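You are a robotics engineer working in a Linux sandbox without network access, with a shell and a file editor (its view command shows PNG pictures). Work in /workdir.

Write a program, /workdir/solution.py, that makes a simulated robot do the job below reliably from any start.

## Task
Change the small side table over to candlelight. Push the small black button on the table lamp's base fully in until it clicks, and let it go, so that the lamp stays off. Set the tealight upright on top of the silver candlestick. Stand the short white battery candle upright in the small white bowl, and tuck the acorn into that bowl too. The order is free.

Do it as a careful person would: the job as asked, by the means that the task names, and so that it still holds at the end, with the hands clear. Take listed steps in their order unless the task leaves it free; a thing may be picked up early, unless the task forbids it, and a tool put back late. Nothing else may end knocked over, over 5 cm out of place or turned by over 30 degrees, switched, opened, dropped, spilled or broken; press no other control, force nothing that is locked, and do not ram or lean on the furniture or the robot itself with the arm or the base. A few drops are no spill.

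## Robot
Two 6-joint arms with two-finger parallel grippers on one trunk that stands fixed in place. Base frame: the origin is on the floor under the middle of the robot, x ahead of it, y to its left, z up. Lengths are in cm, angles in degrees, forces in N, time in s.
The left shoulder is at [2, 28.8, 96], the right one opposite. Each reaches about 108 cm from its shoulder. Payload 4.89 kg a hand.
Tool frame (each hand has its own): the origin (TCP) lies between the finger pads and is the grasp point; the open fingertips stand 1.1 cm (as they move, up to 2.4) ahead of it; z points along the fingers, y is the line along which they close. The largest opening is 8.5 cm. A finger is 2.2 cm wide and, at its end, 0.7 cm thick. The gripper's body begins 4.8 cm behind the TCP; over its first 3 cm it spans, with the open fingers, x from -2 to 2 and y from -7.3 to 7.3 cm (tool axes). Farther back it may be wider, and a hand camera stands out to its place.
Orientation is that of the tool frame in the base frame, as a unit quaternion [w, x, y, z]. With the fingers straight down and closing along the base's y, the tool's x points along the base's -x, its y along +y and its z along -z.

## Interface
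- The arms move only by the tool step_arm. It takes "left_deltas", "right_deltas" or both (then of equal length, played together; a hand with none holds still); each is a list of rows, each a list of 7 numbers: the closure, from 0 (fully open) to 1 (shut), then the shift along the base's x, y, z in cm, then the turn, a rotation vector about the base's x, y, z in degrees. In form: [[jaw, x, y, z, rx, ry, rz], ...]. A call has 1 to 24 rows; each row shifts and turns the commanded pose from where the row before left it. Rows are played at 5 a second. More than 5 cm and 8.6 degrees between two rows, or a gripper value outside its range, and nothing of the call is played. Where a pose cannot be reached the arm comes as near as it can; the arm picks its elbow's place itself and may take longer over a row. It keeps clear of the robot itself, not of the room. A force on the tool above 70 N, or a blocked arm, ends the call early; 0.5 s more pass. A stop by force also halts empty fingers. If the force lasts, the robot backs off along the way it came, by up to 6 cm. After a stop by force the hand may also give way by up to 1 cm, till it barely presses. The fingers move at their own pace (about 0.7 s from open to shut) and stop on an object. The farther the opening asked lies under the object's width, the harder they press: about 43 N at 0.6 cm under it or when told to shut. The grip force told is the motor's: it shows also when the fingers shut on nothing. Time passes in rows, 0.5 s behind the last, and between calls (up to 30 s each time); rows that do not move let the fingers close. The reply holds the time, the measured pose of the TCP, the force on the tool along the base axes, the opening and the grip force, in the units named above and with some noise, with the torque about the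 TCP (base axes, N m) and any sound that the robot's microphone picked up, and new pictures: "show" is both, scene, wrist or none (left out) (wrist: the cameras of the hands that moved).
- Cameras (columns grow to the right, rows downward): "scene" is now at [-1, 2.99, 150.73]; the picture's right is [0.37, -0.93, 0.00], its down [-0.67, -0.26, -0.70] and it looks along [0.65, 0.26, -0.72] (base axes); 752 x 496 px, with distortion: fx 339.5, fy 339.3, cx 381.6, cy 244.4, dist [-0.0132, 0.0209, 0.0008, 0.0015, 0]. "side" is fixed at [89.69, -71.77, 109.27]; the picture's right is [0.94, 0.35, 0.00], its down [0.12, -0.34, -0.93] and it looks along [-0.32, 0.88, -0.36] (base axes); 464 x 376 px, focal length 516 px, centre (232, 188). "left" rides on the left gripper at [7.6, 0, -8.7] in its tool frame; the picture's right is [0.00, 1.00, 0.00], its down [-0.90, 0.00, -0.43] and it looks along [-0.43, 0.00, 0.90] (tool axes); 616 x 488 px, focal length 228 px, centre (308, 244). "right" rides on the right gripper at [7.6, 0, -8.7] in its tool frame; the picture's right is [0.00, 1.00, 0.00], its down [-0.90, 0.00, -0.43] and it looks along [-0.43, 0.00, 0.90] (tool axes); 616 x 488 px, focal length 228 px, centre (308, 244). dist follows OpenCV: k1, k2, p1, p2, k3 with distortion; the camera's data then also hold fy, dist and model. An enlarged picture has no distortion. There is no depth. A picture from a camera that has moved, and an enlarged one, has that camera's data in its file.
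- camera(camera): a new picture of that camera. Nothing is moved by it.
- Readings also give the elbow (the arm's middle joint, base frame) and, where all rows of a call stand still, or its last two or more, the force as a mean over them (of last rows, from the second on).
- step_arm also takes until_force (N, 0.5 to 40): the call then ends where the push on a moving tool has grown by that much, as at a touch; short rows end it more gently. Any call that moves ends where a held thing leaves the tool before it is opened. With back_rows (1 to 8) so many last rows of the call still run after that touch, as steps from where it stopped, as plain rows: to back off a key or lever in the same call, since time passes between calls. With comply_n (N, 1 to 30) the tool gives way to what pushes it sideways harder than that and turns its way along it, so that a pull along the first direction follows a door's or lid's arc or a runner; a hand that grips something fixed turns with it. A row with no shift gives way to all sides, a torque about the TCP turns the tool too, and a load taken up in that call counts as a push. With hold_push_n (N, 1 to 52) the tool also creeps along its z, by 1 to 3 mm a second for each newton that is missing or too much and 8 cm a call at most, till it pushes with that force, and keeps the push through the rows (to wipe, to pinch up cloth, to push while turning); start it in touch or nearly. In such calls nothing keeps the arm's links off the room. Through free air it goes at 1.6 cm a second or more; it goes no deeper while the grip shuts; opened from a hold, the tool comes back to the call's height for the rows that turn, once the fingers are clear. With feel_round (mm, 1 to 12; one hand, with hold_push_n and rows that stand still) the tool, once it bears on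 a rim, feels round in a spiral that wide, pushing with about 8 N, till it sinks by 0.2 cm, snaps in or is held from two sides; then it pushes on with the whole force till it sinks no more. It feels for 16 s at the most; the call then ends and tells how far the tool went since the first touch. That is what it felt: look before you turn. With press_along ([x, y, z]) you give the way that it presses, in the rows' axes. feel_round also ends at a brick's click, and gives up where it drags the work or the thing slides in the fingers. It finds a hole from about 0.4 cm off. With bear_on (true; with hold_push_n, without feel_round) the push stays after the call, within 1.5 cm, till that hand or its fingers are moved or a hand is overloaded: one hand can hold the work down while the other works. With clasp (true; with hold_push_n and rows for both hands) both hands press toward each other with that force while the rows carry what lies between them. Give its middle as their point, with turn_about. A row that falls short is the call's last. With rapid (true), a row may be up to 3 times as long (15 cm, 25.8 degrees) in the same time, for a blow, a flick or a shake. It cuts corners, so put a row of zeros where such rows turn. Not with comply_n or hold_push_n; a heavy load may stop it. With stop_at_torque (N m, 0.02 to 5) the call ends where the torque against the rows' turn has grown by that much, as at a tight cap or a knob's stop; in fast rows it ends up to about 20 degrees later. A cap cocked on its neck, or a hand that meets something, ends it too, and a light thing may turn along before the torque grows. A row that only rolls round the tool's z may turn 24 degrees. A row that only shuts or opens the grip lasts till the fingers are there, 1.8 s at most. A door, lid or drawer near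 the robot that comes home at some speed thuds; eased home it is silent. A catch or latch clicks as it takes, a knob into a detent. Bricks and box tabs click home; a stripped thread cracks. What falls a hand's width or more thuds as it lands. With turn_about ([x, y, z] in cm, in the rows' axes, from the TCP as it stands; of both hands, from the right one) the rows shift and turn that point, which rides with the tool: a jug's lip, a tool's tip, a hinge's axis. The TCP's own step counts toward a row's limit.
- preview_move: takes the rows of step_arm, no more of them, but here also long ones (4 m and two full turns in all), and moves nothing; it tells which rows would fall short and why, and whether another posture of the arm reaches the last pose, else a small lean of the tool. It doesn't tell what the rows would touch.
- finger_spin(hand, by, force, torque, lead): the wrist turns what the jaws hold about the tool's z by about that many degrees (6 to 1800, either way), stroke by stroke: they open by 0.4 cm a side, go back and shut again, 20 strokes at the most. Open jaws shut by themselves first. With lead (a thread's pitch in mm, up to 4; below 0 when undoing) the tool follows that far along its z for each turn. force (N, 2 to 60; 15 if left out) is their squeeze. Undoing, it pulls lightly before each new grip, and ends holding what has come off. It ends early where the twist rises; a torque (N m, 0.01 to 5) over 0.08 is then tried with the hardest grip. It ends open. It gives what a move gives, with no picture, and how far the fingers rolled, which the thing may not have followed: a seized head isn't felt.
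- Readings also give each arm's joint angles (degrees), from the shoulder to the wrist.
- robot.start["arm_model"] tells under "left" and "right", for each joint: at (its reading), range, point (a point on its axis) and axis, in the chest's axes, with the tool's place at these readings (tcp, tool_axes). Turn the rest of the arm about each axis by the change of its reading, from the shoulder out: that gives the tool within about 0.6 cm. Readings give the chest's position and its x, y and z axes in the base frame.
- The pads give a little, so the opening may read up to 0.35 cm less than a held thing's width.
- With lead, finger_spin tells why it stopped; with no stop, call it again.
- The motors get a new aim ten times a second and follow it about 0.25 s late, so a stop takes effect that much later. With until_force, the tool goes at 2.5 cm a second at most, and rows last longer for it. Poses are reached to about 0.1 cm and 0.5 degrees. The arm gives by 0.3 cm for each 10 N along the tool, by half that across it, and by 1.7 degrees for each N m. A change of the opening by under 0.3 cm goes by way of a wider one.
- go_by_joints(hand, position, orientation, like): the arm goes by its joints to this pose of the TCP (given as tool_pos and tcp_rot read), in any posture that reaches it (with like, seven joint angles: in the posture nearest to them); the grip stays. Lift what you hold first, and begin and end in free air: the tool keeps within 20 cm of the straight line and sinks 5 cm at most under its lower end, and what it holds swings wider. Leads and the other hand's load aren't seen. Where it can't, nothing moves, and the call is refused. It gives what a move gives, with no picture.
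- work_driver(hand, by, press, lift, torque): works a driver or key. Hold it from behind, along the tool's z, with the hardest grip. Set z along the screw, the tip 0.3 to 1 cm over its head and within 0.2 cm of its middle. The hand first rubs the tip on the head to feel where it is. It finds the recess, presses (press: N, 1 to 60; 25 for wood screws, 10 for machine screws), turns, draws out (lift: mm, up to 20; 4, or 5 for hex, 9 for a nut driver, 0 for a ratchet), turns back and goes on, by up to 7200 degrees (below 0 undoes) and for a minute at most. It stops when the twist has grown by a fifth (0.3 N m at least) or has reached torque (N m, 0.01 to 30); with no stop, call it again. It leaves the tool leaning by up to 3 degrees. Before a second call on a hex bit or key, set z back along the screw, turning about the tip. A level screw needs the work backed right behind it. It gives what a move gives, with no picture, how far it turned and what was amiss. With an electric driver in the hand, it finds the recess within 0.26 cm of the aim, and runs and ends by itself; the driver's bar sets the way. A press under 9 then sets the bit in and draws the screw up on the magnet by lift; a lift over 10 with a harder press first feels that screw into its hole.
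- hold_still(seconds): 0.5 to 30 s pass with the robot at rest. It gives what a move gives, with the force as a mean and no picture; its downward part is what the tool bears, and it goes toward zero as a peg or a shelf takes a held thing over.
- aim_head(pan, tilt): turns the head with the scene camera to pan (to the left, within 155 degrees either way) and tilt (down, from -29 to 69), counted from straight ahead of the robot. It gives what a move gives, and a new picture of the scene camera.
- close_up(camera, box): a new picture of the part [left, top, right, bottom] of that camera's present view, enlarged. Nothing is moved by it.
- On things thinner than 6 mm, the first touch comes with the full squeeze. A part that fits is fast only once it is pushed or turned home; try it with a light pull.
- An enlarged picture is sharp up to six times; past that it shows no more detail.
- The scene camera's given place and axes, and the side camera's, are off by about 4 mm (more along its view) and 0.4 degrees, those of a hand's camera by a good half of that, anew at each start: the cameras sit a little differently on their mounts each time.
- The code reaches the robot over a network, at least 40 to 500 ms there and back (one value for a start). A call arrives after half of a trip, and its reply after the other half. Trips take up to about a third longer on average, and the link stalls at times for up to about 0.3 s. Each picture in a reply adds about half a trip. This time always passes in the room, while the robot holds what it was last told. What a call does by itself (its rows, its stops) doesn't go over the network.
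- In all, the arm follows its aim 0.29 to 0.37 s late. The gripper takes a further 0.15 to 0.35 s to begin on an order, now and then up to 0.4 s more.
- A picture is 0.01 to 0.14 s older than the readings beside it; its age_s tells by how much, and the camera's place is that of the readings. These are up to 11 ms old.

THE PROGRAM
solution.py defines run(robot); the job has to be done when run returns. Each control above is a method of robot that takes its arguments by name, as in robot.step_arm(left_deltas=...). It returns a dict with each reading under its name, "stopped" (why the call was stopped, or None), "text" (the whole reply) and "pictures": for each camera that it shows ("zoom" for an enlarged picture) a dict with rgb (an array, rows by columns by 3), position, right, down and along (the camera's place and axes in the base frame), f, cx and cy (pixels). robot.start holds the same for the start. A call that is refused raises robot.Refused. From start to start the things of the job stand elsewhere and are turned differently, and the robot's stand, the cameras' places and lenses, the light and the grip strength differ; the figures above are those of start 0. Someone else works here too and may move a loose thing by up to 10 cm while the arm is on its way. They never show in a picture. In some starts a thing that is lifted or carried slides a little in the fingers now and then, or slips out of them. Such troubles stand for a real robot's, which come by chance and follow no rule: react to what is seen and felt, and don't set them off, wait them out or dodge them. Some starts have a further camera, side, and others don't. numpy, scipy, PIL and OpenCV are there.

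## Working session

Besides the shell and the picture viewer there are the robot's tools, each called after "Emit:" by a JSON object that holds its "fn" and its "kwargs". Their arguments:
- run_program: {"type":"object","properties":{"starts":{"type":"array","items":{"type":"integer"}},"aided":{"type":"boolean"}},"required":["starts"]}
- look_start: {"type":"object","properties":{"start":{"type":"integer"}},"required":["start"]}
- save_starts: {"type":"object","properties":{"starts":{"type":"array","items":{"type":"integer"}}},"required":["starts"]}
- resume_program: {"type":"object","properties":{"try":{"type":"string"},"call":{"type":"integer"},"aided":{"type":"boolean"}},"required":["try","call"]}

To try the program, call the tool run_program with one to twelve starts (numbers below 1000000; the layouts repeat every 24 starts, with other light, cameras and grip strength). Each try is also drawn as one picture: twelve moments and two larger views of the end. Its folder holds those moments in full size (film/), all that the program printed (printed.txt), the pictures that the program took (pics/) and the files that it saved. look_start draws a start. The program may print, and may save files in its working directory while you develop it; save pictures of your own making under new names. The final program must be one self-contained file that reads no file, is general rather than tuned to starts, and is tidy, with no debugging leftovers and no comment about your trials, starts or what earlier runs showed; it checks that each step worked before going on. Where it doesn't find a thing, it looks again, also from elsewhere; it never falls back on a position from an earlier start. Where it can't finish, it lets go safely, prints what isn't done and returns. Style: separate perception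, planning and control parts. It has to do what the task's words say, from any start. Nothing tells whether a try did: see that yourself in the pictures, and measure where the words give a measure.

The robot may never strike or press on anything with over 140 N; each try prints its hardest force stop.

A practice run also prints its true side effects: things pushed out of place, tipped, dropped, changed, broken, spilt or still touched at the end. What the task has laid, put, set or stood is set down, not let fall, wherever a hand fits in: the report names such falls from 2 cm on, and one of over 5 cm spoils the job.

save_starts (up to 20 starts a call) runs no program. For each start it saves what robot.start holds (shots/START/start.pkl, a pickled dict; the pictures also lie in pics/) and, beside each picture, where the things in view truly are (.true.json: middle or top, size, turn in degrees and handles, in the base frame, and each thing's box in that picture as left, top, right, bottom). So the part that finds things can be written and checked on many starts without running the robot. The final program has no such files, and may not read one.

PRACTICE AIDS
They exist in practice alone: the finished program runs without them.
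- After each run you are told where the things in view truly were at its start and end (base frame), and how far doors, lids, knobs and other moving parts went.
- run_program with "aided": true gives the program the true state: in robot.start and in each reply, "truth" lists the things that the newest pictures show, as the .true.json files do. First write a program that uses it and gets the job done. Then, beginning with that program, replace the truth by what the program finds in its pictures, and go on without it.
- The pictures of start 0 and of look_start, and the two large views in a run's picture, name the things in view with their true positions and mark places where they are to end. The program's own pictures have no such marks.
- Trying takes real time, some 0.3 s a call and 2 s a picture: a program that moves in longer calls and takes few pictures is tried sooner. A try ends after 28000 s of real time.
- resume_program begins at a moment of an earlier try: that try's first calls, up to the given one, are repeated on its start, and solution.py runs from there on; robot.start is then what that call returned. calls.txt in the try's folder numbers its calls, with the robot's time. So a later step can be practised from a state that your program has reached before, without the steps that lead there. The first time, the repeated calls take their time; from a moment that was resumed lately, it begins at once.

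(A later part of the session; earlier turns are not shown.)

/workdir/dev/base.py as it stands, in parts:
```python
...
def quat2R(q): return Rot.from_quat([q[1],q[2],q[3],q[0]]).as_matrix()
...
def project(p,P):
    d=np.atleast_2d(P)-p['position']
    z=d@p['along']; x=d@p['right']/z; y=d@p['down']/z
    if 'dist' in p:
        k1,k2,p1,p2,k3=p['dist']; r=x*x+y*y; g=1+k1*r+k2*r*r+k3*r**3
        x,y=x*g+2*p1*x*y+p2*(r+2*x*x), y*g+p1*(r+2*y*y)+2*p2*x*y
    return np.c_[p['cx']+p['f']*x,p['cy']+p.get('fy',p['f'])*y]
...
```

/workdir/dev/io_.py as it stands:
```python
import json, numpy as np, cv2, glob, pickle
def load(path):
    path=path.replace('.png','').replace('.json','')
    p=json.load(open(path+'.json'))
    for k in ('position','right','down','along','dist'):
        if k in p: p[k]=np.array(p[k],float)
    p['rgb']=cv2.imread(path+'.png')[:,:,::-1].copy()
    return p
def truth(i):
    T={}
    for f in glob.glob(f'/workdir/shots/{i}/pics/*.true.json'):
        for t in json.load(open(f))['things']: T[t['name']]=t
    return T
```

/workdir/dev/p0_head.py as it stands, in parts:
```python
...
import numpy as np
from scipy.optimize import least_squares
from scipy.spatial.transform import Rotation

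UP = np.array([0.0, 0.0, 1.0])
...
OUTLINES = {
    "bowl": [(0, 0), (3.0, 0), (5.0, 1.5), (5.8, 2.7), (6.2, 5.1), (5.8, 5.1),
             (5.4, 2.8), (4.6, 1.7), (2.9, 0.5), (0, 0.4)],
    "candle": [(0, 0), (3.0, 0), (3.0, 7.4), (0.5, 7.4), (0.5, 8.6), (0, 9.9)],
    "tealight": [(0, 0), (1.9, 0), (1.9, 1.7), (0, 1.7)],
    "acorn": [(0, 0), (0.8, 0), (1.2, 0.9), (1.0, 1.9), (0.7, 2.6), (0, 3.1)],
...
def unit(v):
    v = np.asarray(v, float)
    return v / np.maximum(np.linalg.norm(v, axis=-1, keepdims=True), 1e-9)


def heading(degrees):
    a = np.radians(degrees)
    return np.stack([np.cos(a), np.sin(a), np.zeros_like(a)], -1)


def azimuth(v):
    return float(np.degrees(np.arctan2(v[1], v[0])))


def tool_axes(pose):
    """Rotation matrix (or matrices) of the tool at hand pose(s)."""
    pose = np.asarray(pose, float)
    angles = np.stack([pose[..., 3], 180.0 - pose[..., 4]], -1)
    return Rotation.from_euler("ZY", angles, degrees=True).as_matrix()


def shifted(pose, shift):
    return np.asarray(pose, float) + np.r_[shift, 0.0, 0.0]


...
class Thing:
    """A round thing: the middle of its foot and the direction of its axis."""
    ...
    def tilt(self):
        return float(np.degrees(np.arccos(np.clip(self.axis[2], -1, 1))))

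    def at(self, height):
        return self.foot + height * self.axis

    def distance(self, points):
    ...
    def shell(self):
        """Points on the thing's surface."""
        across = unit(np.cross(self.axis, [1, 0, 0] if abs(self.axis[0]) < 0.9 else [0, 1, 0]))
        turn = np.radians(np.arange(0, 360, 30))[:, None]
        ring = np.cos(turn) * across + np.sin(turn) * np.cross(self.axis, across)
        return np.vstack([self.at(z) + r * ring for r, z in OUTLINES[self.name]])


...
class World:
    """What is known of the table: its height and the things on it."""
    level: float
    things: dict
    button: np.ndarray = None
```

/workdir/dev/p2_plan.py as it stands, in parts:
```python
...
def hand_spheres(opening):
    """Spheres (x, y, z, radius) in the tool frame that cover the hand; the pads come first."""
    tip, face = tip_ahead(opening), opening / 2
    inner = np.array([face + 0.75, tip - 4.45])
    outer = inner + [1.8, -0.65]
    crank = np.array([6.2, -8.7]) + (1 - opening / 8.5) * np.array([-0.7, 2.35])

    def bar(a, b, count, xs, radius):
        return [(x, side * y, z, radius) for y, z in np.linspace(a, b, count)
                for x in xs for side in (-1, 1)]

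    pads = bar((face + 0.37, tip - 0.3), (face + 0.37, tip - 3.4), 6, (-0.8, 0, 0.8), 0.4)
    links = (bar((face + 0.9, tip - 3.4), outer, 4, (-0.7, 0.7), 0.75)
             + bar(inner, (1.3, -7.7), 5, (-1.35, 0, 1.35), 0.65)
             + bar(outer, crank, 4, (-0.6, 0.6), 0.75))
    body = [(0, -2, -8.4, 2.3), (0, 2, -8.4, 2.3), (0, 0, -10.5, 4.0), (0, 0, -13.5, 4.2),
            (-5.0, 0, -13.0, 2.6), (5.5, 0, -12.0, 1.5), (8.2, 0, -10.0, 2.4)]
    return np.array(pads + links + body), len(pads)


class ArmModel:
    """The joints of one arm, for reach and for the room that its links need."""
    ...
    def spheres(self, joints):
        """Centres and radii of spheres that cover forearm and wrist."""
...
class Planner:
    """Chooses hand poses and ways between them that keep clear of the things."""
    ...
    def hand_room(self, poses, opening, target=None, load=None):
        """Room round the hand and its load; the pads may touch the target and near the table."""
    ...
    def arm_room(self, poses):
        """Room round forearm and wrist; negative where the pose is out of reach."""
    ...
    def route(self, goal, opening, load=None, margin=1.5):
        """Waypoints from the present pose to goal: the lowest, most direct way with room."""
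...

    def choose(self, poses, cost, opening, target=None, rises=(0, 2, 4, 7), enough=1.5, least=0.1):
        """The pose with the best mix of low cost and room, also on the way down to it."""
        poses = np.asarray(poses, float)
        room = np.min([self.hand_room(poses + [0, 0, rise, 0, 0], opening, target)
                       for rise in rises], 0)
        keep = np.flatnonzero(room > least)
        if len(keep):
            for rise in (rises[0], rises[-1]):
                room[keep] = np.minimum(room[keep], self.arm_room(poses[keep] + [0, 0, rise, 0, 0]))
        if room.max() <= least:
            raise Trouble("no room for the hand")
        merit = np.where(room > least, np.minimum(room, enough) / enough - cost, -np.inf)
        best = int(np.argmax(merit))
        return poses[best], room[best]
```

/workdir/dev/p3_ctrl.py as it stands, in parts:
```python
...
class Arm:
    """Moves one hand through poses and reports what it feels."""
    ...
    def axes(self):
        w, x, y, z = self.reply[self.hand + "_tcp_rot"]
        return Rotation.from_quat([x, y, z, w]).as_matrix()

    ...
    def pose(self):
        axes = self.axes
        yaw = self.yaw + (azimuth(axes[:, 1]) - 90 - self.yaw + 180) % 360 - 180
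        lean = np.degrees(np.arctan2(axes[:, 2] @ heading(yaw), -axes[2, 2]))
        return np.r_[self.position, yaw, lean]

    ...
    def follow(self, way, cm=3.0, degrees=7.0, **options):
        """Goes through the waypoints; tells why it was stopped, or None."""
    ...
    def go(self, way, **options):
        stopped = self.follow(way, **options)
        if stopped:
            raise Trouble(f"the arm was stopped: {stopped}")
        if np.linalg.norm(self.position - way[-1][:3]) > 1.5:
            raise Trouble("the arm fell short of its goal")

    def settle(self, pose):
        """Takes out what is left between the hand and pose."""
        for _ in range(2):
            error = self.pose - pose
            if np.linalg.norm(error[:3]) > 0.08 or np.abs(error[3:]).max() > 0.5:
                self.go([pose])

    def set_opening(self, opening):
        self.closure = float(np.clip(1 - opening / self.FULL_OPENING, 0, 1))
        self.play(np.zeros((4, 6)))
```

```bash
cd /workdir; python3 - <<'E'
s=open('dev/p0_head.py').read()
s=s.replace("from scipy.optimize import least_squares\n","from scipy import ndimage, sparse\nfrom scipy.optimize import least_squares\nfrom scipy.sparse.csgraph import dijkstra\nfrom scipy.spatial import ConvexHull\n")
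s=s.replace("    button: np.ndarray = None\n","""    button: np.ndarray = None
    borders: np.ndarray = None

    def mark_table(self):
        \"\"\"Takes the ground between the things' feet as the part known to be table.\"\"\"
        ring = heading(np.arange(0.0, 360.0, 30.0))
        feet = [thing.foot + OUTLINES[name][1][0] * ring for name, thing in self.things.items()]
        self.borders = ConvexHull(np.vstack(feet)[:, :2]).equations

    def inland(self, points):
        \"\"\"How far points lie inside the known table.\"\"\"
        return -(points[..., :2] @ self.borders[:, :2].T + self.borders[:, 2]).max(-1)
""")
open('dev/p0_head.py','w').write(s)
s=open('dev/p2_plan.py').read()
s=s.replace("    def choose(self,",'''    def ground_track(self, start, goal, radius):
        """Points 1 cm apart from start to goal, over bare table and away from its edges."""
        low = np.minimum(start, goal) - 16
        xs, ys = (np.arange(a, b, 0.75) for a, b in zip(low, np.maximum(start, goal) + 16))
        grid = np.stack(np.meshgrid(xs, ys, indexing="ij"), -1)
        height = np.zeros(grid.shape[:2])
        for thing in self.world.things.values():
            for z in np.arange(0.5, 15.0, 1.0):
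                points = np.dstack([grid, np.full(height.shape, self.world.level + z)])
                height = np.maximum(height, (z + 0.5) * (thing.distance(points) < radius + 0.9))
        edge = np.clip(7.0 - self.world.inland(grid), 0, None) / 4.0
        cost = (1.0 + (height + 0.3) * (1.0 + edge ** 2)).ravel()
        index = np.arange(cost.size).reshape(height.shape)
        graph = sparse.csr_matrix((cost.size, cost.size))
        for i, j in ((1, 0), (0, 1), (1, 1), (1, -1), (2, 1), (2, -1), (1, 2), (1, -2)):
            a = index[2:-2, 2:-2].ravel()
            b = a + i * len(ys) + j
            graph += sparse.csr_matrix((np.hypot(i, j) * (cost[a] + cost[b]), (a, b)), graph.shape)
        first, last = (index[tuple(np.round((p - low) / 0.75).astype(int))] for p in (start, goal))
        _, before = dijkstra(graph, directed=False, indices=last, return_predecessors=True)
        nodes = [first]
        while nodes[-1] != last:
            nodes.append(before[nodes[-1]])
        track = np.vstack([start, grid.reshape(-1, 2)[nodes[1:-1]], goal])
        track[1:-1] = ndimage.gaussian_filter1d(track, 0.8, axis=0, mode="nearest")[1:-1]
        run = np.r_[0, np.cumsum(np.linalg.norm(np.diff(track, axis=0), axis=1))]
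        marks = np.linspace(0, run[-1], int(run[-1]) + 3)
        return np.column_stack([np.interp(marks, run, track[:, k]) for k in (0, 1)])

    def carry(self, goal, opening, load, margin=0.6):
        """Waypoints that take the load to above goal, as low over the table as there is room."""
        start = self.arm.pose
        middle = load.at(load.height / 2)
        ends = [(pose[:3] + tool_axes(pose) @ middle)[:2] for pose in (start, goal)]
        track = self.ground_track(*ends, max(r for r, _ in OUTLINES[load.name]))
        share = np.linspace(0, 1, len(track))
        lifts = np.arange(0.8, 23.0, 0.75)
        options = []
        for begin, end in ((0, 1), (0, 0.3), (0.2, 0.6), (0.5, 0.8), (0.75, 1)):
            turned = np.clip((share - begin) / (end - begin), 0, 1)[:, None]
            poses = start + turned * (goal - start)
            turn = tool_axes(poses)
            poses[:, :2] = track - (turn @ middle)[:, :2]
            poses[:, 2] = self.world.level - (load.shell() @ turn[:, 2].T).min(0)
            tries = poses[:, None] + lifts[:, None] * np.eye(5)[2]
            tight = self.hand_room(tries.reshape(-1, 5), opening, load=load) < margin
            lift = np.where(tight.reshape(len(poses), -1), lifts + 0.75, lifts[0]).max(1)
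            lift = ndimage.grey_closing(ndimage.maximum_filter1d(lift, 3), 5)
            poses[:, 2] += lift
            poses[-1, 2] = max(poses[-1, 2], goal[2])
            poses[0, 2] = max(poses[0, 2], start[2])
            if lift.max() < lifts[-1]:
                options.append((lift.mean() + 0.1 * (1 - end + begin), poses))
        for _, poses in sorted(options, key=lambda option: option[0]):
            if self.arm_room(poses).min() > 0.3:
                return list(poses)
        return self.route(goal, opening, load)

    def choose(self,''')
open('dev/p2_plan.py','w').write(s)
E
cat > dev/exp1.py <<'E'
def run(robot):
    np.set_printoptions(suppress=True,linewidth=160)
    arm=Arm(robot,'right'); other=Arm(robot,'left')
    N={'small bowl':'bowl','short battery candle':'candle','tealight':'tealight','acorn':'acorn','candlestick':'candlestick','table lamp':'lamp'}
    world=World(61.0,{}); tilt={}
    def upd(r,say=None):
        for t in r['truth']:
            if t['name'] in N:
                n=N[t['name']]; tilt[n]=t['tilt']
                if n in world.things and np.linalg.norm(world.things[n].foot[:2]-t['centre'][:2])>0.3: print('  MOVED',n,world.things[n].foot,t['centre'],arm.reply['clock'])
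                world.things[n]=Thing(n,np.r_[t['centre'][:2],t['foot_top_z'][0]])
                if say and n in say: print('   ',n,t['centre'],'tilt',t['tilt'],t['foot_top_z'])
            if 'switch' in t['name']: world.button=np.array(t['handles'][0])
    def look(say=None,cam='right'):
        r=robot.camera(camera=cam); upd(r,say)
    def rep(s): print(s,arm.reply['clock'],np.round(arm.pose,2),arm.force,arm.opening,arm.reply['right_grasp_force'],arm.reply['stopped'],{k:v for k,v in arm.reply.items() if 'sound' in k or 'hear' in k})
    upd(robot.start)
    other.go([np.array([30,28,92,0,0.])])
    upd(robot.aim_head(pan=5,tilt=50)); world.mark_table()
    pl=Planner(ArmModel(robot.start,'right'),world,arm)
    T=world.things
    def pick(name,z,opening,leans,yaws=range(-30,151,10),pref=45):
        for k in range(3):
            t=T[name]; was=t.foot.copy()
            poses=np.array([[*t.foot[:2],t.foot[2]+z,y,l] for y in yaws for l in leans])
            g,room=pl.choose(poses,abs(poses[:,3]-pref)/400+abs(poses[:,4])/100,opening,name)
            print(name,'grasp',g,round(room,2))
            arm.go(pl.route(shifted(g,[0,0,7]),8.5)); arm.set_opening(opening); look()
            if np.linalg.norm(T[name].foot-was)<0.3: break
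        s=arm.follow([g],cm=1.0,until_force=5); arm.settle(g)
        if s: rep('down')
        arm.set_opening(0); rep('shut'); look([name])
        t=T.pop(name); R=arm.axes
        return Thing(name,R.T@(t.foot-arm.position),R.T@UP)
    def place(load,foot,yaw,lean,rise,op,extra=0.5):
        g=np.r_[0,0,0,yaw,lean]; g[:3]=foot-tool_axes(g)@load.foot
        way=pl.carry(shifted(g,[0,0,rise]),arm.opening,load); print(np.round(way,1)[::5,:4].tolist())
        arm.go(way,cm=1.2); rep('over'); look([load.name]); t=T.pop(load.name)
        d=t.foot-(arm.position+arm.axes@load.foot); print('   slide',np.round(d,2)); g[:3]-=d
        arm.go([np.r_[g[:2],arm.pose[2],g[3:]],shifted(g,[0,0,1])],cm=1); 
        arm.follow([shifted(g,[0,0,-extra])],cm=0.2,until_force=2.5); rep('touch'); look([load.name])
        arm.set_opening(op)
        arm.go([shifted(arm.pose,[0,0,rise])],cm=1); look([load.name,'bowl'])
    def do(name):
        if name=='candle':
            load=pick('candle',6.3,8.5,(0,10,20))
            place(load,T['bowl'].foot+[0,0.7,0.4],arm.pose[3],arm.pose[4],5.5,7.2)
        if name=='acorn':
            load=pick('acorn',2.8,4.5,(10,15))
            d=unit((T['bowl'].foot-T['candle'].foot)*[1,1,0]+[0,-.01,0])
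            place(load,T['bowl'].foot+d*3.9+[0,0,1.3],azimuth(-d),arm.pose[4],4.5,3.0)
        if name=='tealight':
            load=pick('tealight',2.9,5.8,(30,),pref=70)
            place(load,T['candlestick'].at(14),50,30,2,5.8)
    for name in ('candle','acorn','tealight'):
        for k in range(3):
            try:
                do(name); break
            except Trouble as e:
                rep('TROUBLE '+str(e)); look([name]); look([name],'scene'); robot.camera(camera='side')
                arm.set_opening(8.5); arm.go([shifted(arm.pose,[0,0,5])]); look([name])
                if name not in T or tilt[name]>20 or T[name].foot[2]<60: T.pop(name,0); return
    arm.go([shifted(arm.pose,-8*arm.axes[:,2])])
    arm.set_opening(0)
    poses=np.array([[0,0,0,y,l] for y in range(40,150,5) for l in (25,30,35,40)],float)
    poses[:,:3]=world.button-tool_axes(poses)@[0.9,0,2.4]
    g,room=pl.choose(poses+[0,0,1.5,0,0],poses[:,4]/200,0,rises=(0,1.5),enough=3); print('button',g,room)
    arm.go(pl.route(shifted(g,-6*tool_axes(g)[:,2]),0)); look(); arm.go([g],cm=1); arm.settle(g); look(); robot.camera(camera='side')
    arm.follow([shifted(g,[0,0,-2.3])],cm=0.15,until_force=2); rep('press'); look()
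    arm.follow([shifted(arm.pose,[0,0,-0.8])],cm=0.1,until_force=10); rep('press');  print(list(arm.reply)[-8:],arm.reply['text'][-200:])
    arm.go([g],cm=1); rep('up'); arm.go([shifted(g,-12*tool_axes(g)[:,2])]); look(); look(N.values(),'scene'); robot.camera(camera='side')
E
cat dev/p0_head.py dev/p2_plan.py dev/p3_ctrl.py dev/exp1.py > solution.py
```

```text
(no output)
```

Emit:
{"fn": "run_program", "kwargs": {"starts": [1], "aided": true}}

```text
start 1: the program crashed; ended at 91 s after 45 calls; force stops 0; side effects: tealight is still touched; picture: runs/005_start1/film.png
truly, at the start (base frame, cm): table lamp switch middle [76.9, 19.4, 64.3], slid to -0.0 (shut 0.0, open 0.3); tealight middle [76.2, -2.9, 61.8], turned 105.0 degrees; candlestick middle [64.0, 10.5, 68.0], turned 0.0 degrees; short battery candle middle [84.0, -5.0, 65.9], turned 0.0 degrees; acorn bowl top [65.0, -2.0, 61.4], turned 0.0 degrees; acorn middle [82.0, 3.0, 62.5], turned 0.0 degrees; small bowl middle [65.0, -2.0, 63.5], turned 0.0 degrees; table lamp middle [74.1, 24.0, 94.3], turned 0.0 degrees
truly, at the end (base frame, cm): table lamp switch middle [76.9, 19.4, 64.3], slid to -0.0 (shut 0.0, open 0.3); tealight middle [63.1, 10.0, 76.9], turned 14.0 degrees; candlestick middle [64.0, 10.5, 68.0], turned 0.0 degrees; short battery candle middle [65.0, -1.3, 66.3], turned 0.0 degrees; acorn bowl top [65.0, -2.0, 61.4], turned 0.0 degrees; acorn middle [65.5, -5.2, 63.7], turned 22.0 degrees; small bowl middle [65.0, -2.0, 63.5], turned 0.0 degrees; table lamp middle [74.1, 24.0, 94.3], turned 0.0 degrees
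truly, parts that move: table lamp switch slides from 0 (shut) to 3 (open) mm: -0 at the start, -0 to -0 on the way, -0 at the end
.33] [ 0.  -0.3 -1.4] 5.96 32.6 None {}
    candle [65.0, -1.4, 71.9] tilt 0 [67.0, 76.9]
   slide [-0.01 -0.04 -0.01]
touch 28.8 [64.99 -1.22 67.78 39.77 -0.08] [0.  0.3 0.3] 5.96 32.5 stopped in row 8 (right hand): the force on the tool changed by as much as was asked; the commanded pose now lies on the row's line, as far along as the tool got {}
    candle [65.0, -1.2, 66.4] tilt 0 [61.4, 71.3]
    candle [65.0, -1.3, 66.3] tilt 0 [61.4, 71.3]
    bowl [65.0, -2.0, 63.5] tilt 0 [61.0, 66.1]
acorn grasp [82.   3.  63.8 60.  15. ] 1.53
shut 47.9 [82.04  2.96 63.73 59.54 15.19] [-0.1 -0.6  0.1] 2.31 32.8 None {}
    acorn [82.0, 3.0, 62.6] tilt 3 [61.0, 64.2]
[[86.3, -8.3, 63.7, 59.5]]
over 57.7 [65.08 -5.94 69.56 89.82 14.95] [-0.1  0.4 -0.1] 2.31 32.5 None {}
    acorn [65.0, -6.0, 68.4] tilt 3 [66.8, 70.0]
   slide [-0.03 -0.06 -0.03]
touch 61.8 [65.05 -5.87 65.55 90.23 15.37] [-0.5  0.5 -0.5] 2.31 32.7 stopped in row 5 (right hand): the force on the tool changed by as much as was asked; the commanded pose now lies on the row's line, as far along as the tool got {}
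    acorn [65.0, -5.9, 64.4] tilt 3 [62.7, 66.0]
  MOVED acorn [65.  -5.9 62.7] [65.5, -5.2, 63.7] 66.2
    acorn [65.5, -5.2, 63.7] tilt 25 [61.6, 65.8]
    bowl [65.0, -2.0, 63.5] tilt 0 [61.0, 66.1]
tealight grasp [ 76.2  -2.9  63.9 140.   30. ] 1.85
shut 80.7 [ 76.23  -2.91  63.93 140.07  30.06] [-0.2  0.5  0.2] 3.8 32.4 None {}
    tealight [76.2, -2.9, 61.9] tilt 0 [61.0, 62.7]
[[76.2, -2.9, 81.0, 140.1]]
over 90.7 [63.03  9.97 78.95 49.89 29.82] [ 0.3  0.  -0.2] 3.8 32.3 None {}
    tealight [63.1, 10.0, 76.9] tilt 1 [76.0, 77.7]
   slide [ 0.06  0.02 -0.02]
Traceback (most recent call last):
  File "solution.py", line 522, in run
    do(name); break
    ~~^^^^^^
  File "solution.py", line 518, in do
    place(load,T['candlestick'].at(14),50,30,2,5.8)
    ~~~~~^^^^^^^^^^^^^^^^^^^^^^^^^^^^^^^^^^^^^^^^^^
  File "solution.py", line 503, in place
    d=t.foot-(arm.position+arm.axes@load.foot); print('   slide',np.round(d,2)); g[:3]-=d
                                                                                 ^^^^^^^^
numpy._core._exceptions._UFuncOutputCastingError: Cannot cast ufunc 'subtract' output from dtype('float64') to dtype('int64') with casting rule 'same_kind'
```

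```bash
cd /workdir; python3 - <<'E'
s=open('dev/p2_plan.py').read()
s=s.replace("tight = self.hand_room(tries.reshape(-1, 5), opening, load=load) < margin","tight = self.hand_room(tries.reshape(-1, 5), opening, \"lamp\", load) < margin")
s=s.replace("""            if lift.max() < lifts[-1]:
                options.append((lift.mean() + 0.1 * (1 - end + begin), poses))
""","""            options.append((lift.mean() + 0.1 * (1 - end + begin), poses))
""")
s=s.replace("if self.arm_room(poses).min() > 0.3:","if self.room(poses, opening, load=load).min() > 0.3:")
s=s.replace("""                return list(poses)
""","""                return list(poses)
            print('carry rejected',np.round(self.hand_room(poses,opening,load=load).min(),2),np.round(self.arm_room(poses),1).tolist())
""")
open('dev/p2_plan.py','w').write(s)
s=open('dev/exp1.py').read()
s=s.replace("g=np.r_[0,0,0,yaw,lean]","g=np.r_[0.,0,0,yaw,lean]").replace("[0,0.7,0.4]","[0,1.1,0.4]").replace("d*3.9","d*3.5")
s=s.replace("arm.reply['stopped'],","(arm.reply['stopped'] or '')[:70],")
open('dev/exp1.py','w').write(s)
E
cat dev/p0_head.py dev/p2_plan.py dev/p3_ctrl.py dev/exp1.py > solution.py
```

```text
(no output)
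```

Emit:
{"fn": "run_program", "kwargs": {"starts": [0,1], "aided": true}}

```text
start 0: the program crashed; ended at 91 s after 52 calls; force stops 0; side effects: none; picture: runs/006_start0/film.png
truly, at the start (base frame, cm): table lamp switch middle [76.9, 19.4, 64.3], slid to -0.0 (shut 0.0, open 0.3); tealight middle [76.8, -6.7, 61.8], turned 154.0 degrees; candlestick middle [64.0, 10.5, 68.0], turned 0.0 degrees; short battery candle middle [84.0, -5.0, 65.9], turned 0.0 degrees; acorn bowl top [65.0, -2.0, 61.4], turned 0.0 degrees; acorn middle [76.0, -0.8, 62.5], turned 89.0 degrees; small bowl middle [65.0, -2.0, 63.5], turned 0.0 degrees; table lamp middle [74.1, 24.0, 94.3], turned 0.0 degrees
truly, at the end (base frame, cm): table lamp switch middle [76.9, 19.4, 64.3], slid to -0.0 (shut 0.0, open 0.3); tealight middle [64.1, 10.5, 75.8], turned 114.0 degrees; candlestick middle [64.0, 10.5, 68.0], turned 0.0 degrees; short battery candle middle [65.1, -1.3, 66.3], turned -3.0 degrees; acorn bowl top [64.9, -2.0, 61.4], turned 0.0 degrees; acorn middle [64.6, -5.2, 63.7], turned 128.0 degrees; small bowl middle [64.9, -2.0, 63.5], turned 0.0 degrees; table lamp middle [74.1, 24.0, 94.3], turned 0.0 degrees
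truly, parts that move: table lamp switch slides from 0 (shut) to 3 (open) mm: -0 at the start, -0 to -0 on the way, -0 at the end
2 [64.95 -0.67 73.22 39.99 -0.11] [-0.6 -1.3 -0.2] 5.94 42.4  {}
    candle [64.9, -0.7, 71.8] tilt 0 [66.9, 76.8]
   slide [-0.06  0.02  0.04]
touch 28.0 [65.08 -0.98 68.13 40.5  -0.37] [-0.7 -0.2  0.5] 5.94 41.8 stopped in row 5 (right hand): the force on the tool changed by as muc {}
    candle [65.1, -1.0, 66.7] tilt 1 [61.7, 71.7]
    candle [65.1, -1.2, 66.3] tilt 0 [61.4, 71.3]
    bowl [65.0, -2.0, 63.5] tilt 0 [61.0, 66.1]
acorn grasp [76.  -0.8 63.8 40.  10. ] 1.21
shut 43.5 [76.06 -0.79 63.76 40.05  9.7 ] [-0.7 -0.2  0.3] 2.31 42.9  {}
    acorn [76.0, -0.8, 62.6] tilt 0 [61.0, 64.1]
[[76.1, -0.8, 66.8, 40.0], [71.8, -1.1, 69.8, 54.4], [67.6, -2.4, 74.3, 83.0], [64.6, -5.4, 74.3, 83.0]]
over 50.9 [64.72 -5.43 74.31 83.    9.92] [ 0.5 -0.6  0.4] 2.31 42.9  {}
    acorn [64.7, -5.5, 73.1] tilt 0 [71.6, 74.7]
   slide [ 0.01 -0.03  0.05]
touch 55.8 [64.55 -5.36 65.19 83.    9.51] [0.9 0.3 1.1] 2.31 43.1 stopped in row 7 (right hand): the force on the tool changed by as muc {}
    acorn [64.5, -5.4, 64.0] tilt 1 [62.5, 65.6]
    acorn [64.6, -5.2, 63.7] tilt 17 [61.7, 65.7]
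    bowl [64.9, -2.0, 63.5] tilt 0 [61.0, 66.1]
tealight grasp [76.8 -6.7 63.9 90.  30. ] 1.77
shut 71.1 [76.76 -6.74 63.88 89.98 30.08] [ 1.   0.2 -0.2] 3.77 42.5  {}
    tealight [76.8, -6.7, 61.9] tilt 0 [61.0, 62.7]
[[76.8, -6.7, 64.7, 90.0], [75.3, -2.4, 66.9, 90.0], [73.2, 1.8, 68.4, 90.0], [70.8, 5.8, 68.4, 90.0], [67.1, 8.6, 78.9, 76.7]]
over 79.8 [64.13 10.41 79.96 50.09 29.85] [ 0.4 -0.2  0.1] 3.77 43.1  {}
    tealight [64.1, 10.4, 77.9] tilt 1 [77.0, 78.8]
   slide [-0.07 -0.01 -0.08]
touch 83.6 [64.05 10.51 77.93 50.04 30.08] [-0.4  0.4  0.5] 3.77 42.5 stopped in row 8 (right hand): the force on the tool changed by as muc {}
    tealight [64.1, 10.5, 75.9] tilt 1 [75.0, 76.8]
    tealight [64.1, 10.5, 75.8] tilt 0 [75.0, 76.7]
    bowl [64.9, -2.0, 63.5] tilt 0 [61.0, 66.1]
Traceback (most recent call last):
  File "solution.py", line 531, in run
    g,room=pl.choose(poses+[0,0,1.5,0,0],poses[:,4]/200,0,rises=(0,1.5),enough=3); print('button',g,room)
           ~~~~~~~~~^^^^^^^^^^^^^^^^^^^^^^^^^^^^^^^^^^^^^^^^^^^^^^^^^^^^^^^^^^^^^
  File "solution.py", line 377, in choose
    raise Trouble("no room for the hand")
<run_path>.Trouble: no room for the hand

start 1: the program crashed; ended at 143 s after 70 calls; force stops 0; side effects: none; picture: runs/006_start1/film.png
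truly, at the start (base frame, cm): table lamp switch middle [76.9, 19.4, 64.3], slid to -0.0 (shut 0.0, open 0.3); tealight middle [76.2, -2.9, 61.8], turned 105.0 degrees; candlestick middle [64.0, 10.5, 68.0], turned 0.0 degrees; short battery candle middle [84.0, -5.0, 65.9], turned 0.0 degrees; acorn bowl top [65.0, -2.0, 61.4], turned 0.0 degrees; acorn middle [82.0, 3.0, 62.5], turned 0.0 degrees; small bowl middle [65.0, -2.0, 63.5], turned 0.0 degrees; table lamp middle [74.1, 24.0, 94.3], turned 0.0 degrees
truly, at the end (base frame, cm): table lamp switch middle [76.9, 19.4, 64.3], slid to -0.0 (shut 0.0, open 0.3); tealight middle [64.0, 10.5, 75.8], turned 77.0 degrees; candlestick middle [64.0, 10.5, 68.0], turned 0.0 degrees; short battery candle middle [65.5, -1.0, 66.3], turned 11.0 degrees; acorn bowl top [65.3, -1.6, 61.4], turned 4.0 degrees; acorn middle [66.2, -4.9, 63.9], turned 38.0 degrees; small bowl middle [65.3, -1.6, 63.5], turned 4.0 degrees; table lamp middle [74.1, 24.0, 94.3], turned 0.0 degrees
truly, parts that move: table lamp switch slides from 0 (shut) to 3 (open) mm: -0 at the start, -0 to -0 on the way, -0 at the end
]
[[76.2, -2.9, 79.9, 130.0]]
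over 90.4 [60.   18.77 79.78 50.18 29.77] [-0.9  0.1  0.6] 0.0 26.6  {}
    tealight [85.1, -0.4, 61.8] tilt 0 [61.0, 62.7]
   slide [ 21.07 -10.85 -15.91]
TROUBLE the arm fell short of its goal 97.0 [42.56 27.79 79.81 49.64 30.3 ] [0.3 0.5 0.6] 0.0 26.5  {}
    tealight [85.1, -0.4, 61.8] tilt 0 [61.0, 62.7]
    tealight [85.1, -0.4, 61.8] tilt 0 [61.0, 62.7]
    tealight [85.1, -0.4, 61.8] tilt 0 [61.0, 62.7]
tealight grasp [85.1 -0.4 63.9 70.  30. ] 3.07
shut 120.6 [85.14 -0.42 63.94 69.9  30.24] [-0.2  0.4  0. ] 3.75 32.6  {}
    tealight [85.1, -0.4, 61.9] tilt 0 [61.0, 62.7]
carry rejected 1.02 [7.6, 7.6, 7.6, 7.6, 7.6, 7.6, 7.5, 6.6, 5.8, 5.3, 4.8, 4.2, 3.8, 3.8, 4.6, 4.9, 4.7, 2.1, 1.5, 1.1, -0.1, -0.6, -0.5, -0.3, 0.1, 0.6, 0.7]
carry rejected 1.02 [7.6, 7.6, 7.6, 7.6, 7.6, 7.6, 7.5, 6.6, 5.8, 5.3, 4.8, 4.2, 3.8, 4.4, 5.1, 5.4, 3.1, 1.7, 1.0, 0.6, -0.0, -0.9, -0.7, -0.5, 0.0, 0.6, 0.7]
carry rejected 0.86 [7.6, 7.6, 7.6, 7.6, 7.6, 7.6, 7.0, 5.9, 5.4, 4.8, 4.2, 3.6, 4.8, 5.0, 5.4, 5.0, 2.9, 1.6, 1.0, 0.6, 0.1, -0.8, -0.7, -0.4, 0.1, 0.6, 0.7]
carry rejected 1.02 [7.6, 7.6, 7.6, 7.6, 7.6, 7.6, 7.3, 6.2, 5.4, 4.8, 4.1, 5.1, 5.2, 5.5, 5.0, 3.6, 2.0, 1.2, 0.6, 0.4, -0.1, -0.9, -0.7, -0.5, 0.0, 0.6, 0.7]
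carry rejected 0.99 [7.6, 7.6, 7.6, 7.6, 7.6, 6.9, 5.8, 5.1, 4.4, 5.0, 5.0, 5.2, 4.9, 5.7, 4.8, 3.5, 2.0, 1.2, 0.6, 0.4, -0.1, -0.9, -0.7, -0.5, 0.0, 0.6, 0.7]
[[87.6, -5.9, 63.9, 69.9]]
over 131.3 [64.08 10.45 79.94 50.04 30.08] [ 0.  -0.2 -0.6] 3.75 32.8  {}
    tealight [64.1, 10.5, 77.6] tilt 2 [76.7, 78.5]
   slide [ 0.05  0.03 -0.3 ]
touch 135.4 [64.02 10.46 78.26 50.07 30.13] [-0.4  0.4  0.7] 3.75 32.5 stopped in row 8 (right hand): the force on the tool changed by as muc {}
    tealight [64.0, 10.5, 75.9] tilt 2 [75.0, 76.8]
    tealight [64.0, 10.5, 75.8] tilt 0 [75.0, 76.7]
    bowl [65.3, -1.6, 63.5] tilt 0 [61.0, 66.1]
Traceback (most recent call last):
  File "solution.py", line 531, in run
    g,room=pl.choose(poses+[0,0,1.5,0,0],poses[:,4]/200,0,rises=(0,1.5),enough=3); print('button',g,room)
           ~~~~~~~~~^^^^^^^^^^^^^^^^^^^^^^^^^^^^^^^^^^^^^^^^^^^^^^^^^^^^^^^^^^^^^
  File "solution.py", line 377, in choose
    raise Trouble("no room for the hand")
<run_path>.Trouble: no room for the hand
```

```bash
cd /workdir; cut -c1-220 runs/006_start1/printed.txt | grep -v "carry rej" | head -30
cat > dev/ov.py <<'E'
import sys; sys.path.insert(0,'dev')
from base import project,quat2R
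from io_ import *
exec(open('dev/p0_head.py').read()+open('dev/p2_plan.py').read())
s=pickle.load(open('shots/0/start.pkl','rb'))
p=load('runs/003_start0/pics/016_side')
M=ArmModel(s,'right'); j=np.array([[8.8, 36.6, 98.4, 147.6, 74.5, -49.5]])
c,r=M.spheres(j); c=c[0]
sp,_=hand_spheres(8.5); R=quat2R([0.149, -0.493, 0.853, 0.087])
c=np.vstack([c,np.array([70.14, -12.02, 81.84])+sp[:,:3]@R.T]); r=np.r_[r,sp[:,3]]
im=cv2.resize((255*(p['rgb']/255.)**.6).astype(np.uint8),None,fx=3,fy=3,interpolation=cv2.INTER_CUBIC); im0=im.copy()
uv=project(p,c)*3; z=(c-p['position'])@p['along']
mask=np.zeros(im.shape[:2],np.uint8)
for (u,v),rr,zz in zip(uv,r,z): cv2.circle(mask,(int(u),int(v)),int(3*p['f']*rr/zz),1,-1)
cs,_=cv2.findContours(mask,cv2.RETR_LIST,cv2.CHAIN_APPROX_NONE); cv2.drawContours(im,cs,-1,(0,255,0),1)
cv2.imwrite('pics/a.png',im[:800,:1000,::-1])
E
python3 dev/ov.py
```

```text
candle grasp [84.  -5.  67.3 40.   0. ] 3.94
shut 15.4 [83.98 -5.03 67.33 39.99 -0.19] [ 0.4 -0.4  0.2] 5.96 32.8  {}
    candle [84.0, -5.0, 66.0] tilt 0 [61.0, 70.9]
[[84.0, -5.0, 75.2, 40.0]]
over 24.5 [64.9  -0.98 73.2  39.99 -0.03] [ 0.  -0.3 -1.3] 5.96 32.5  {}
    candle [64.9, -1.0, 71.8] tilt 0 [66.8, 76.8]
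   slide [-0.   -0.1  -0.07]
touch 28.7 [65.02 -0.83 68.29 39.99 -0.19] [-0.3  0.  -0.3] 5.96 32.5 stopped in row 5 (right hand): the force on the tool changed by as muc {}
    candle [65.1, -0.8, 66.9] tilt 0 [61.9, 71.8]
  MOVED candle [65.1 -0.8 61.9] [64.9, -1.3, 66.3] 33.5
    candle [64.9, -1.3, 66.3] tilt 0 [61.4, 71.3]
    bowl [65.0, -2.0, 63.5] tilt 0 [61.0, 66.1]
acorn grasp [82.   3.  63.8 60.  15. ] 1.53
shut 48.1 [82.01  3.   63.81 60.   14.57] [-0.4  0.   0.2] 2.32 33.3  {}
    acorn [82.0, 3.0, 62.6] tilt 1 [61.0, 64.1]
[[82.0, 3.0, 64.6, 60.0], [77.4, 3.0, 64.6, 60.0], [72.8, 2.5, 68.4, 60.0], [68.8, 0.1, 72.9, 60.0], [66.3, -3.7, 74.4, 84.2]]
over 56.8 [65.49 -5.5  74.43 97.81 14.68] [-0.7 -0.6  0.4] 2.32 32.9  {}
    acorn [65.5, -5.5, 73.2] tilt 1 [71.6, 74.8]
   slide [ 0.04  0.   -0.02]
touch 62.3 [65.54 -5.46 65.28 98.25 14.66] [0.8 0.4 0.8] 2.32 32.5 stopped in row 7 (right hand): the force on the tool changed by as muc {}
    acorn [65.5, -5.5, 64.1] tilt 1 [62.5, 65.7]
  MOVED acorn [65.5 -5.5 62.5] [65.4, -5.1, 63.7] 66.7
    acorn [65.4, -5.1, 63.7] tilt 19 [61.7, 65.7]
    bowl [65.0, -1.9, 63.5] tilt 0 [61.0, 66.1]
tealight grasp [ 76.2  -2.9  63.9 130.   30. ] 1.5
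  MOVED candle [64.9 -1.1 61.4] [65.5, -1.0, 66.3] 72.1
  MOVED acorn [65.4 -5.1 61.7] [66.2, -4.9, 63.9] 72.1
  MOVED bowl [65.  -1.9 61. ] [65.3, -1.6, 63.5] 72.1
shut 78.7 [ 76.21  -2.9   63.9  130.01  29.94] [-0.1 -0.2 -0.3] 0.0 26.9  {}
  MOVED tealight [76.2 -2.9 61. ] [85.1, -0.4, 61.8] 78.7
```

View /workdir/pics/a.png

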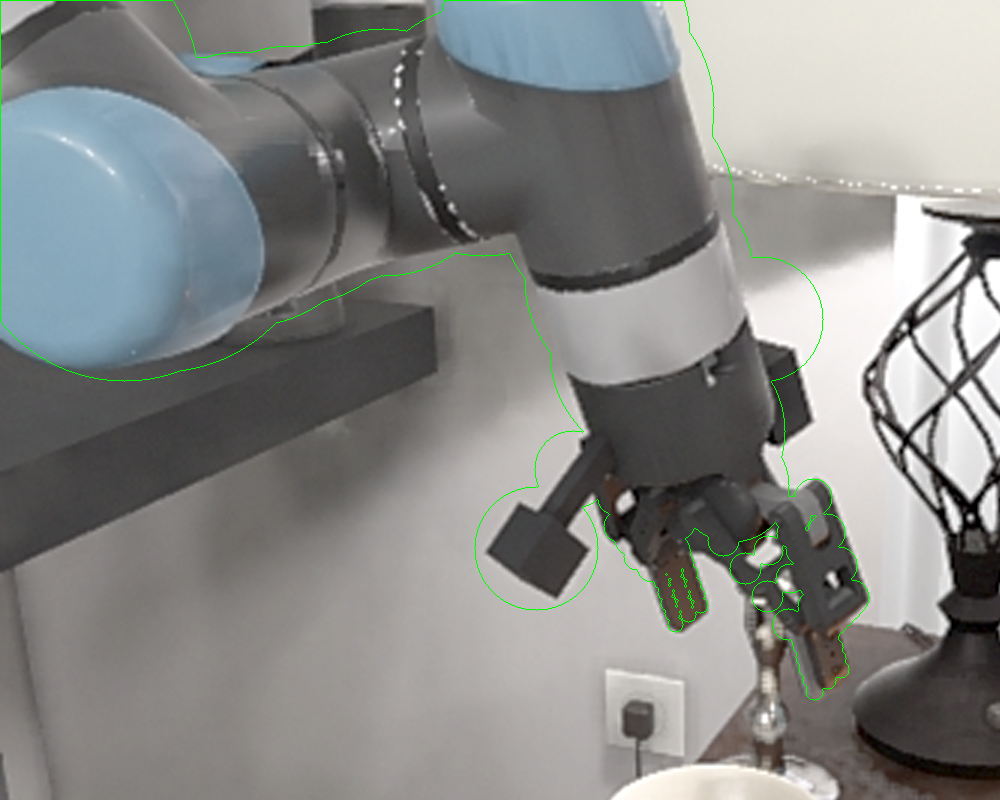

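```bash
cd /workdir; sed -i 's/(-5.0, 0, -13.0, 2.6), (5.5, 0, -12.0, 1.5), (8.2, 0, -10.0, 2.4)\]/(5.8, 0, -11.2, 1.2), (8.1, 0, -9.8, 2.2)]/' dev/p2_plan.py; grep "carry rej" runs/006_start1/printed.txt | head -7 | cut -c1-200
cat > dev/off.py <<'E'
import sys; sys.path.insert(0,'dev')
from io_ import *
exec(open('dev/p0_head.py').read()+open('dev/p2_plan.py').read())
np.set_printoptions(suppress=True,linewidth=200,precision=1)
N={'small bowl':'bowl','short battery candle':'candle','tealight':'tealight','acorn':'acorn','candlestick':'candlestick','table lamp':'lamp'}
def setup(i):
    s=pickle.load(open(f'shots/{i}/start.pkl','rb')); T=truth(i)
    w=World(61.,{v:Thing(v,np.r_[T[k]['centre'][:2],61.]) for k,v in N.items()},np.array(T['table lamp switch']['handles'][0])); w.mark_table()
    class A: pass
    a=A(); a.pose=np.r_[s['right_tool_pos'],0,0.]; a.joints=s['right_joint angles']
    return Planner(ArmModel(s,'right'),w,a),w,a
if __name__=='__main__':
    pl,w,a=setup(0)
    for n in ('candle','acorn','tealight'): w.things.pop(n)
    yaws=np.arange(30,160,10); print(yaws)
    for l in (20,25,30,35,40,45):
        poses=np.array([[0,0,0,y,l] for y in yaws],float)
        poses[:,:3]=w.button-tool_axes(poses)@[0.9,0,2.4]+[0,0,1.5]
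        print(l,pl.hand_room(poses,0),pl.arm_room(poses))
    print('stick'); yaws=np.arange(-10,120,10); print(yaws)
    for l in (20,25,30,35,40,45):
        poses=np.array([[64,10.5,79,y,l] for y in yaws],float)
        print(l,pl.hand_room(poses,5),pl.arm_room(poses))
    print('stick top cam'); yaws=np.arange(-170,-60,10); print(yaws)
    for l in (-25,-30,-35,-40):
        poses=np.array([[64,10.5,79,y,l] for y in yaws],float)
        print(l,pl.hand_room(poses,5),pl.arm_room(poses))
E
python3 dev/off.py
```

```text
carry rejected 0.6 [5.2, 4.3, 3.5, 2.3, 1.4, 0.5, -0.2, -1.0, -1.6, -2.2, -2.2, -2.5, -2.6, -2.7, -2.7, -5.1, -4.7, -4.3, -3.8, -3.2, -2.7, -2.0, -1.4, -0.9, -0.3, 0.2]
carry rejected 0.6 [5.2, 4.3, 3.5, 2.3, 1.4, 0.5, -0.2, -1.0, -1.6, -2.2, -2.2, -2.5, -2.6, -2.7, -2.7, -5.1, -4.7, -4.3, -3.8, -3.2, -2.7, -2.0, -1.4, -0.9, -0.3, 0.2]
carry rejected 0.6 [5.2, 4.3, 3.5, 2.3, 1.4, 0.5, -0.2, -1.0, -1.6, -2.2, -2.2, -2.5, -2.6, -2.7, -2.7, -5.1, -4.7, -4.3, -3.8, -3.2, -2.7, -2.0, -1.4, -0.9, -0.3, 0.2]
carry rejected 0.6 [5.2, 4.3, 3.5, 2.3, 1.4, 0.5, -0.2, -1.0, -1.6, -2.2, -2.2, -2.5, -2.6, -2.7, -2.7, -5.1, -4.7, -4.3, -3.8, -3.2, -2.7, -2.0, -1.4, -0.9, -0.3, 0.2]
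carry rejected 0.6 [5.2, 4.3, 3.5, 2.3, 1.4, 0.5, -0.2, -1.0, -1.6, -2.2, -2.2, -2.5, -2.6, -2.7, -2.7, -5.1, -4.7, -4.3, -3.8, -3.2, -2.7, -2.0, -1.4, -0.9, -0.3, 0.2]
carry rejected 0.63 [9.1, 9.1, 8.0, 6.3, 5.1, 5.4, 3.8, 2.1, 0.9, 0.8, 0.7, 0.6, -0.1, -0.3, -0.4, -1.1, -1.2, -1.2, -1.2, -1.1, -0.9, -3.8, -3.4, -2.8, -2.4, -1.9, -1.6]
carry rejected 0.75 [11.4, 11.4, 11.4, 11.5, 11.4, 10.9, 10.0, 9.0, 8.4, 7.9, 7.3, 6.7, 6.0, 5.3, 4.7, 4.0, 3.4, 1.9, 1.5, 0.8, 0.7, -0.4, -0.5, -0.6, -0.7, -0.9, -1.6]
[ 30  40  50  60  70  80  90 100 110 120 130 140 150]
20 [-4.7 -4.1 -3.6 -3.2 -2.8 -2.5 -2.2 -2.  -1.9 -1.9 -1.9 -2.  -2.1] [ -6.   -5.3  -4.8  -4.4  -4.   -3.7  -3.4  -3.2  -3.1 -10.  -10.  -10.  -10. ]
25 [-3.7 -3.  -2.4 -1.9 -1.5 -1.1 -0.9 -0.7 -0.5 -0.5 -0.5 -0.6 -0.8] [ -4.9  -4.2  -3.6  -3.1  -2.7  -2.3  -2.   -1.8  -1.7 -10.  -10.  -10.  -10. ]
30 [-2.5 -1.9 -1.2 -0.7 -0.3  0.1  0.3  0.5  0.7  0.7  0.7  0.6  0.4] [ -3.7  -3.   -2.4  -1.8  -1.3  -1.   -0.6  -0.4  -0.3 -10.  -10.  -10.  -10. ]
35 [-1.4 -0.7 -0.   0.4  0.8  1.2  1.4  1.3  1.3  1.4  1.3  1.3  1.3] [ -2.5  -1.7  -1.1  -0.5   0.    0.4   0.8   1.    1.2 -10.  -10.  -10.  -10. ]
40 [-1.  -0.9  0.9  1.4  1.6  1.5  1.5  1.4  1.4  1.5  1.4  1.4  1.4] [ -1.2  -0.5   0.2   0.8   1.3   1.8   2.1   2.4   2.5 -10.  -10.  -10.  -10. ]
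45 [-1.  -0.9  0.9  1.5  1.6  1.6  1.6  1.5  1.5  1.6  1.6  1.5  1.5] [ -0.9  -0.8  -0.2   1.    2.5   3.1   3.4   3.7   3.9 -10.  -10.  -10.  -10. ]
stick
[-10   0  10  20  30  40  50  60  70  80  90 100 110]
20 [1.7 1.7 1.7 1.7 1.7 1.7 1.7 1.7 1.7 1.7 1.7 1.7 1.7] [-4.7 -4.2 -3.7 -3.1 -2.7 -2.4 -2.3 -2.3 -2.5 -2.8 -3.3 -3.9 -4.4]
25 [1.7 1.7 1.7 1.7 1.7 1.7 1.7 1.7 1.7 1.7 1.7 1.7 1.7] [-3.5 -2.8 -2.1 -1.5 -1.  -0.7 -0.6 -0.6 -0.8 -1.2 -1.7 -2.3 -3. ]
30 [1.7 1.7 1.7 1.7 1.7 1.7 1.7 1.7 1.7 1.7 1.7 1.7 1.7] [-2.1 -1.3 -0.5  0.2  0.7  1.1  1.2  1.2  1.   0.5 -0.1 -0.7 -1.5]
35 [1.8 1.8 1.8 1.8 1.8 1.8 1.8 1.8 1.8 1.8 1.8 1.8 1.8] [-0.6  0.3  1.1  1.7  2.3  2.7  2.8  2.8  2.6  2.1  1.5  0.9  0. ]
40 [1.9 1.9 1.9 1.9 1.9 1.9 1.9 1.9 1.9 1.9 1.9 1.9 1.9] [1.  2.  2.8 3.5 3.9 4.2 4.3 4.2 4.1 3.8 3.2 2.5 1.6]
45 [1.9 1.9 1.9 1.9 1.9 1.9 1.9 1.9 1.9 1.9 1.9 1.9 1.9] [2.6 3.6 4.5 5.  5.4 5.6 5.8 5.7 5.6 5.2 4.8 4.2 3.2]
stick top cam
[-170 -160 -150 -140 -130 -120 -110 -100  -90  -80  -70]
-25 [1.7 1.7 1.7 1.7 1.7 1.7 1.7 1.7 1.7 1.7 1.7] [-10.  -10.  -10.  -10.   -0.6  -0.6  -0.8  -1.2  -1.7  -2.3  -3. ]
-30 [1.7 1.7 1.7 1.7 1.7 1.7 1.7 1.7 1.7 1.7 1.7] [-10.  -10.  -10.  -10.    1.2   1.2   1.    0.5  -0.1  -0.8  -1.5]
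-35 [1.8 1.8 1.8 1.8 1.8 1.8 1.8 1.8 1.8 1.8 1.8] [-10.  -10.  -10.  -10.    2.8   2.8   2.6   2.1   1.5   0.9   0. ]
-40 [1.9 1.9 1.9 1.9 1.9 1.9 1.9 1.9 1.9 1.9 1.9] [-10.  -10.  -10.  -10.    4.3   4.2   4.1   3.8   3.2   2.5   1.6]
```

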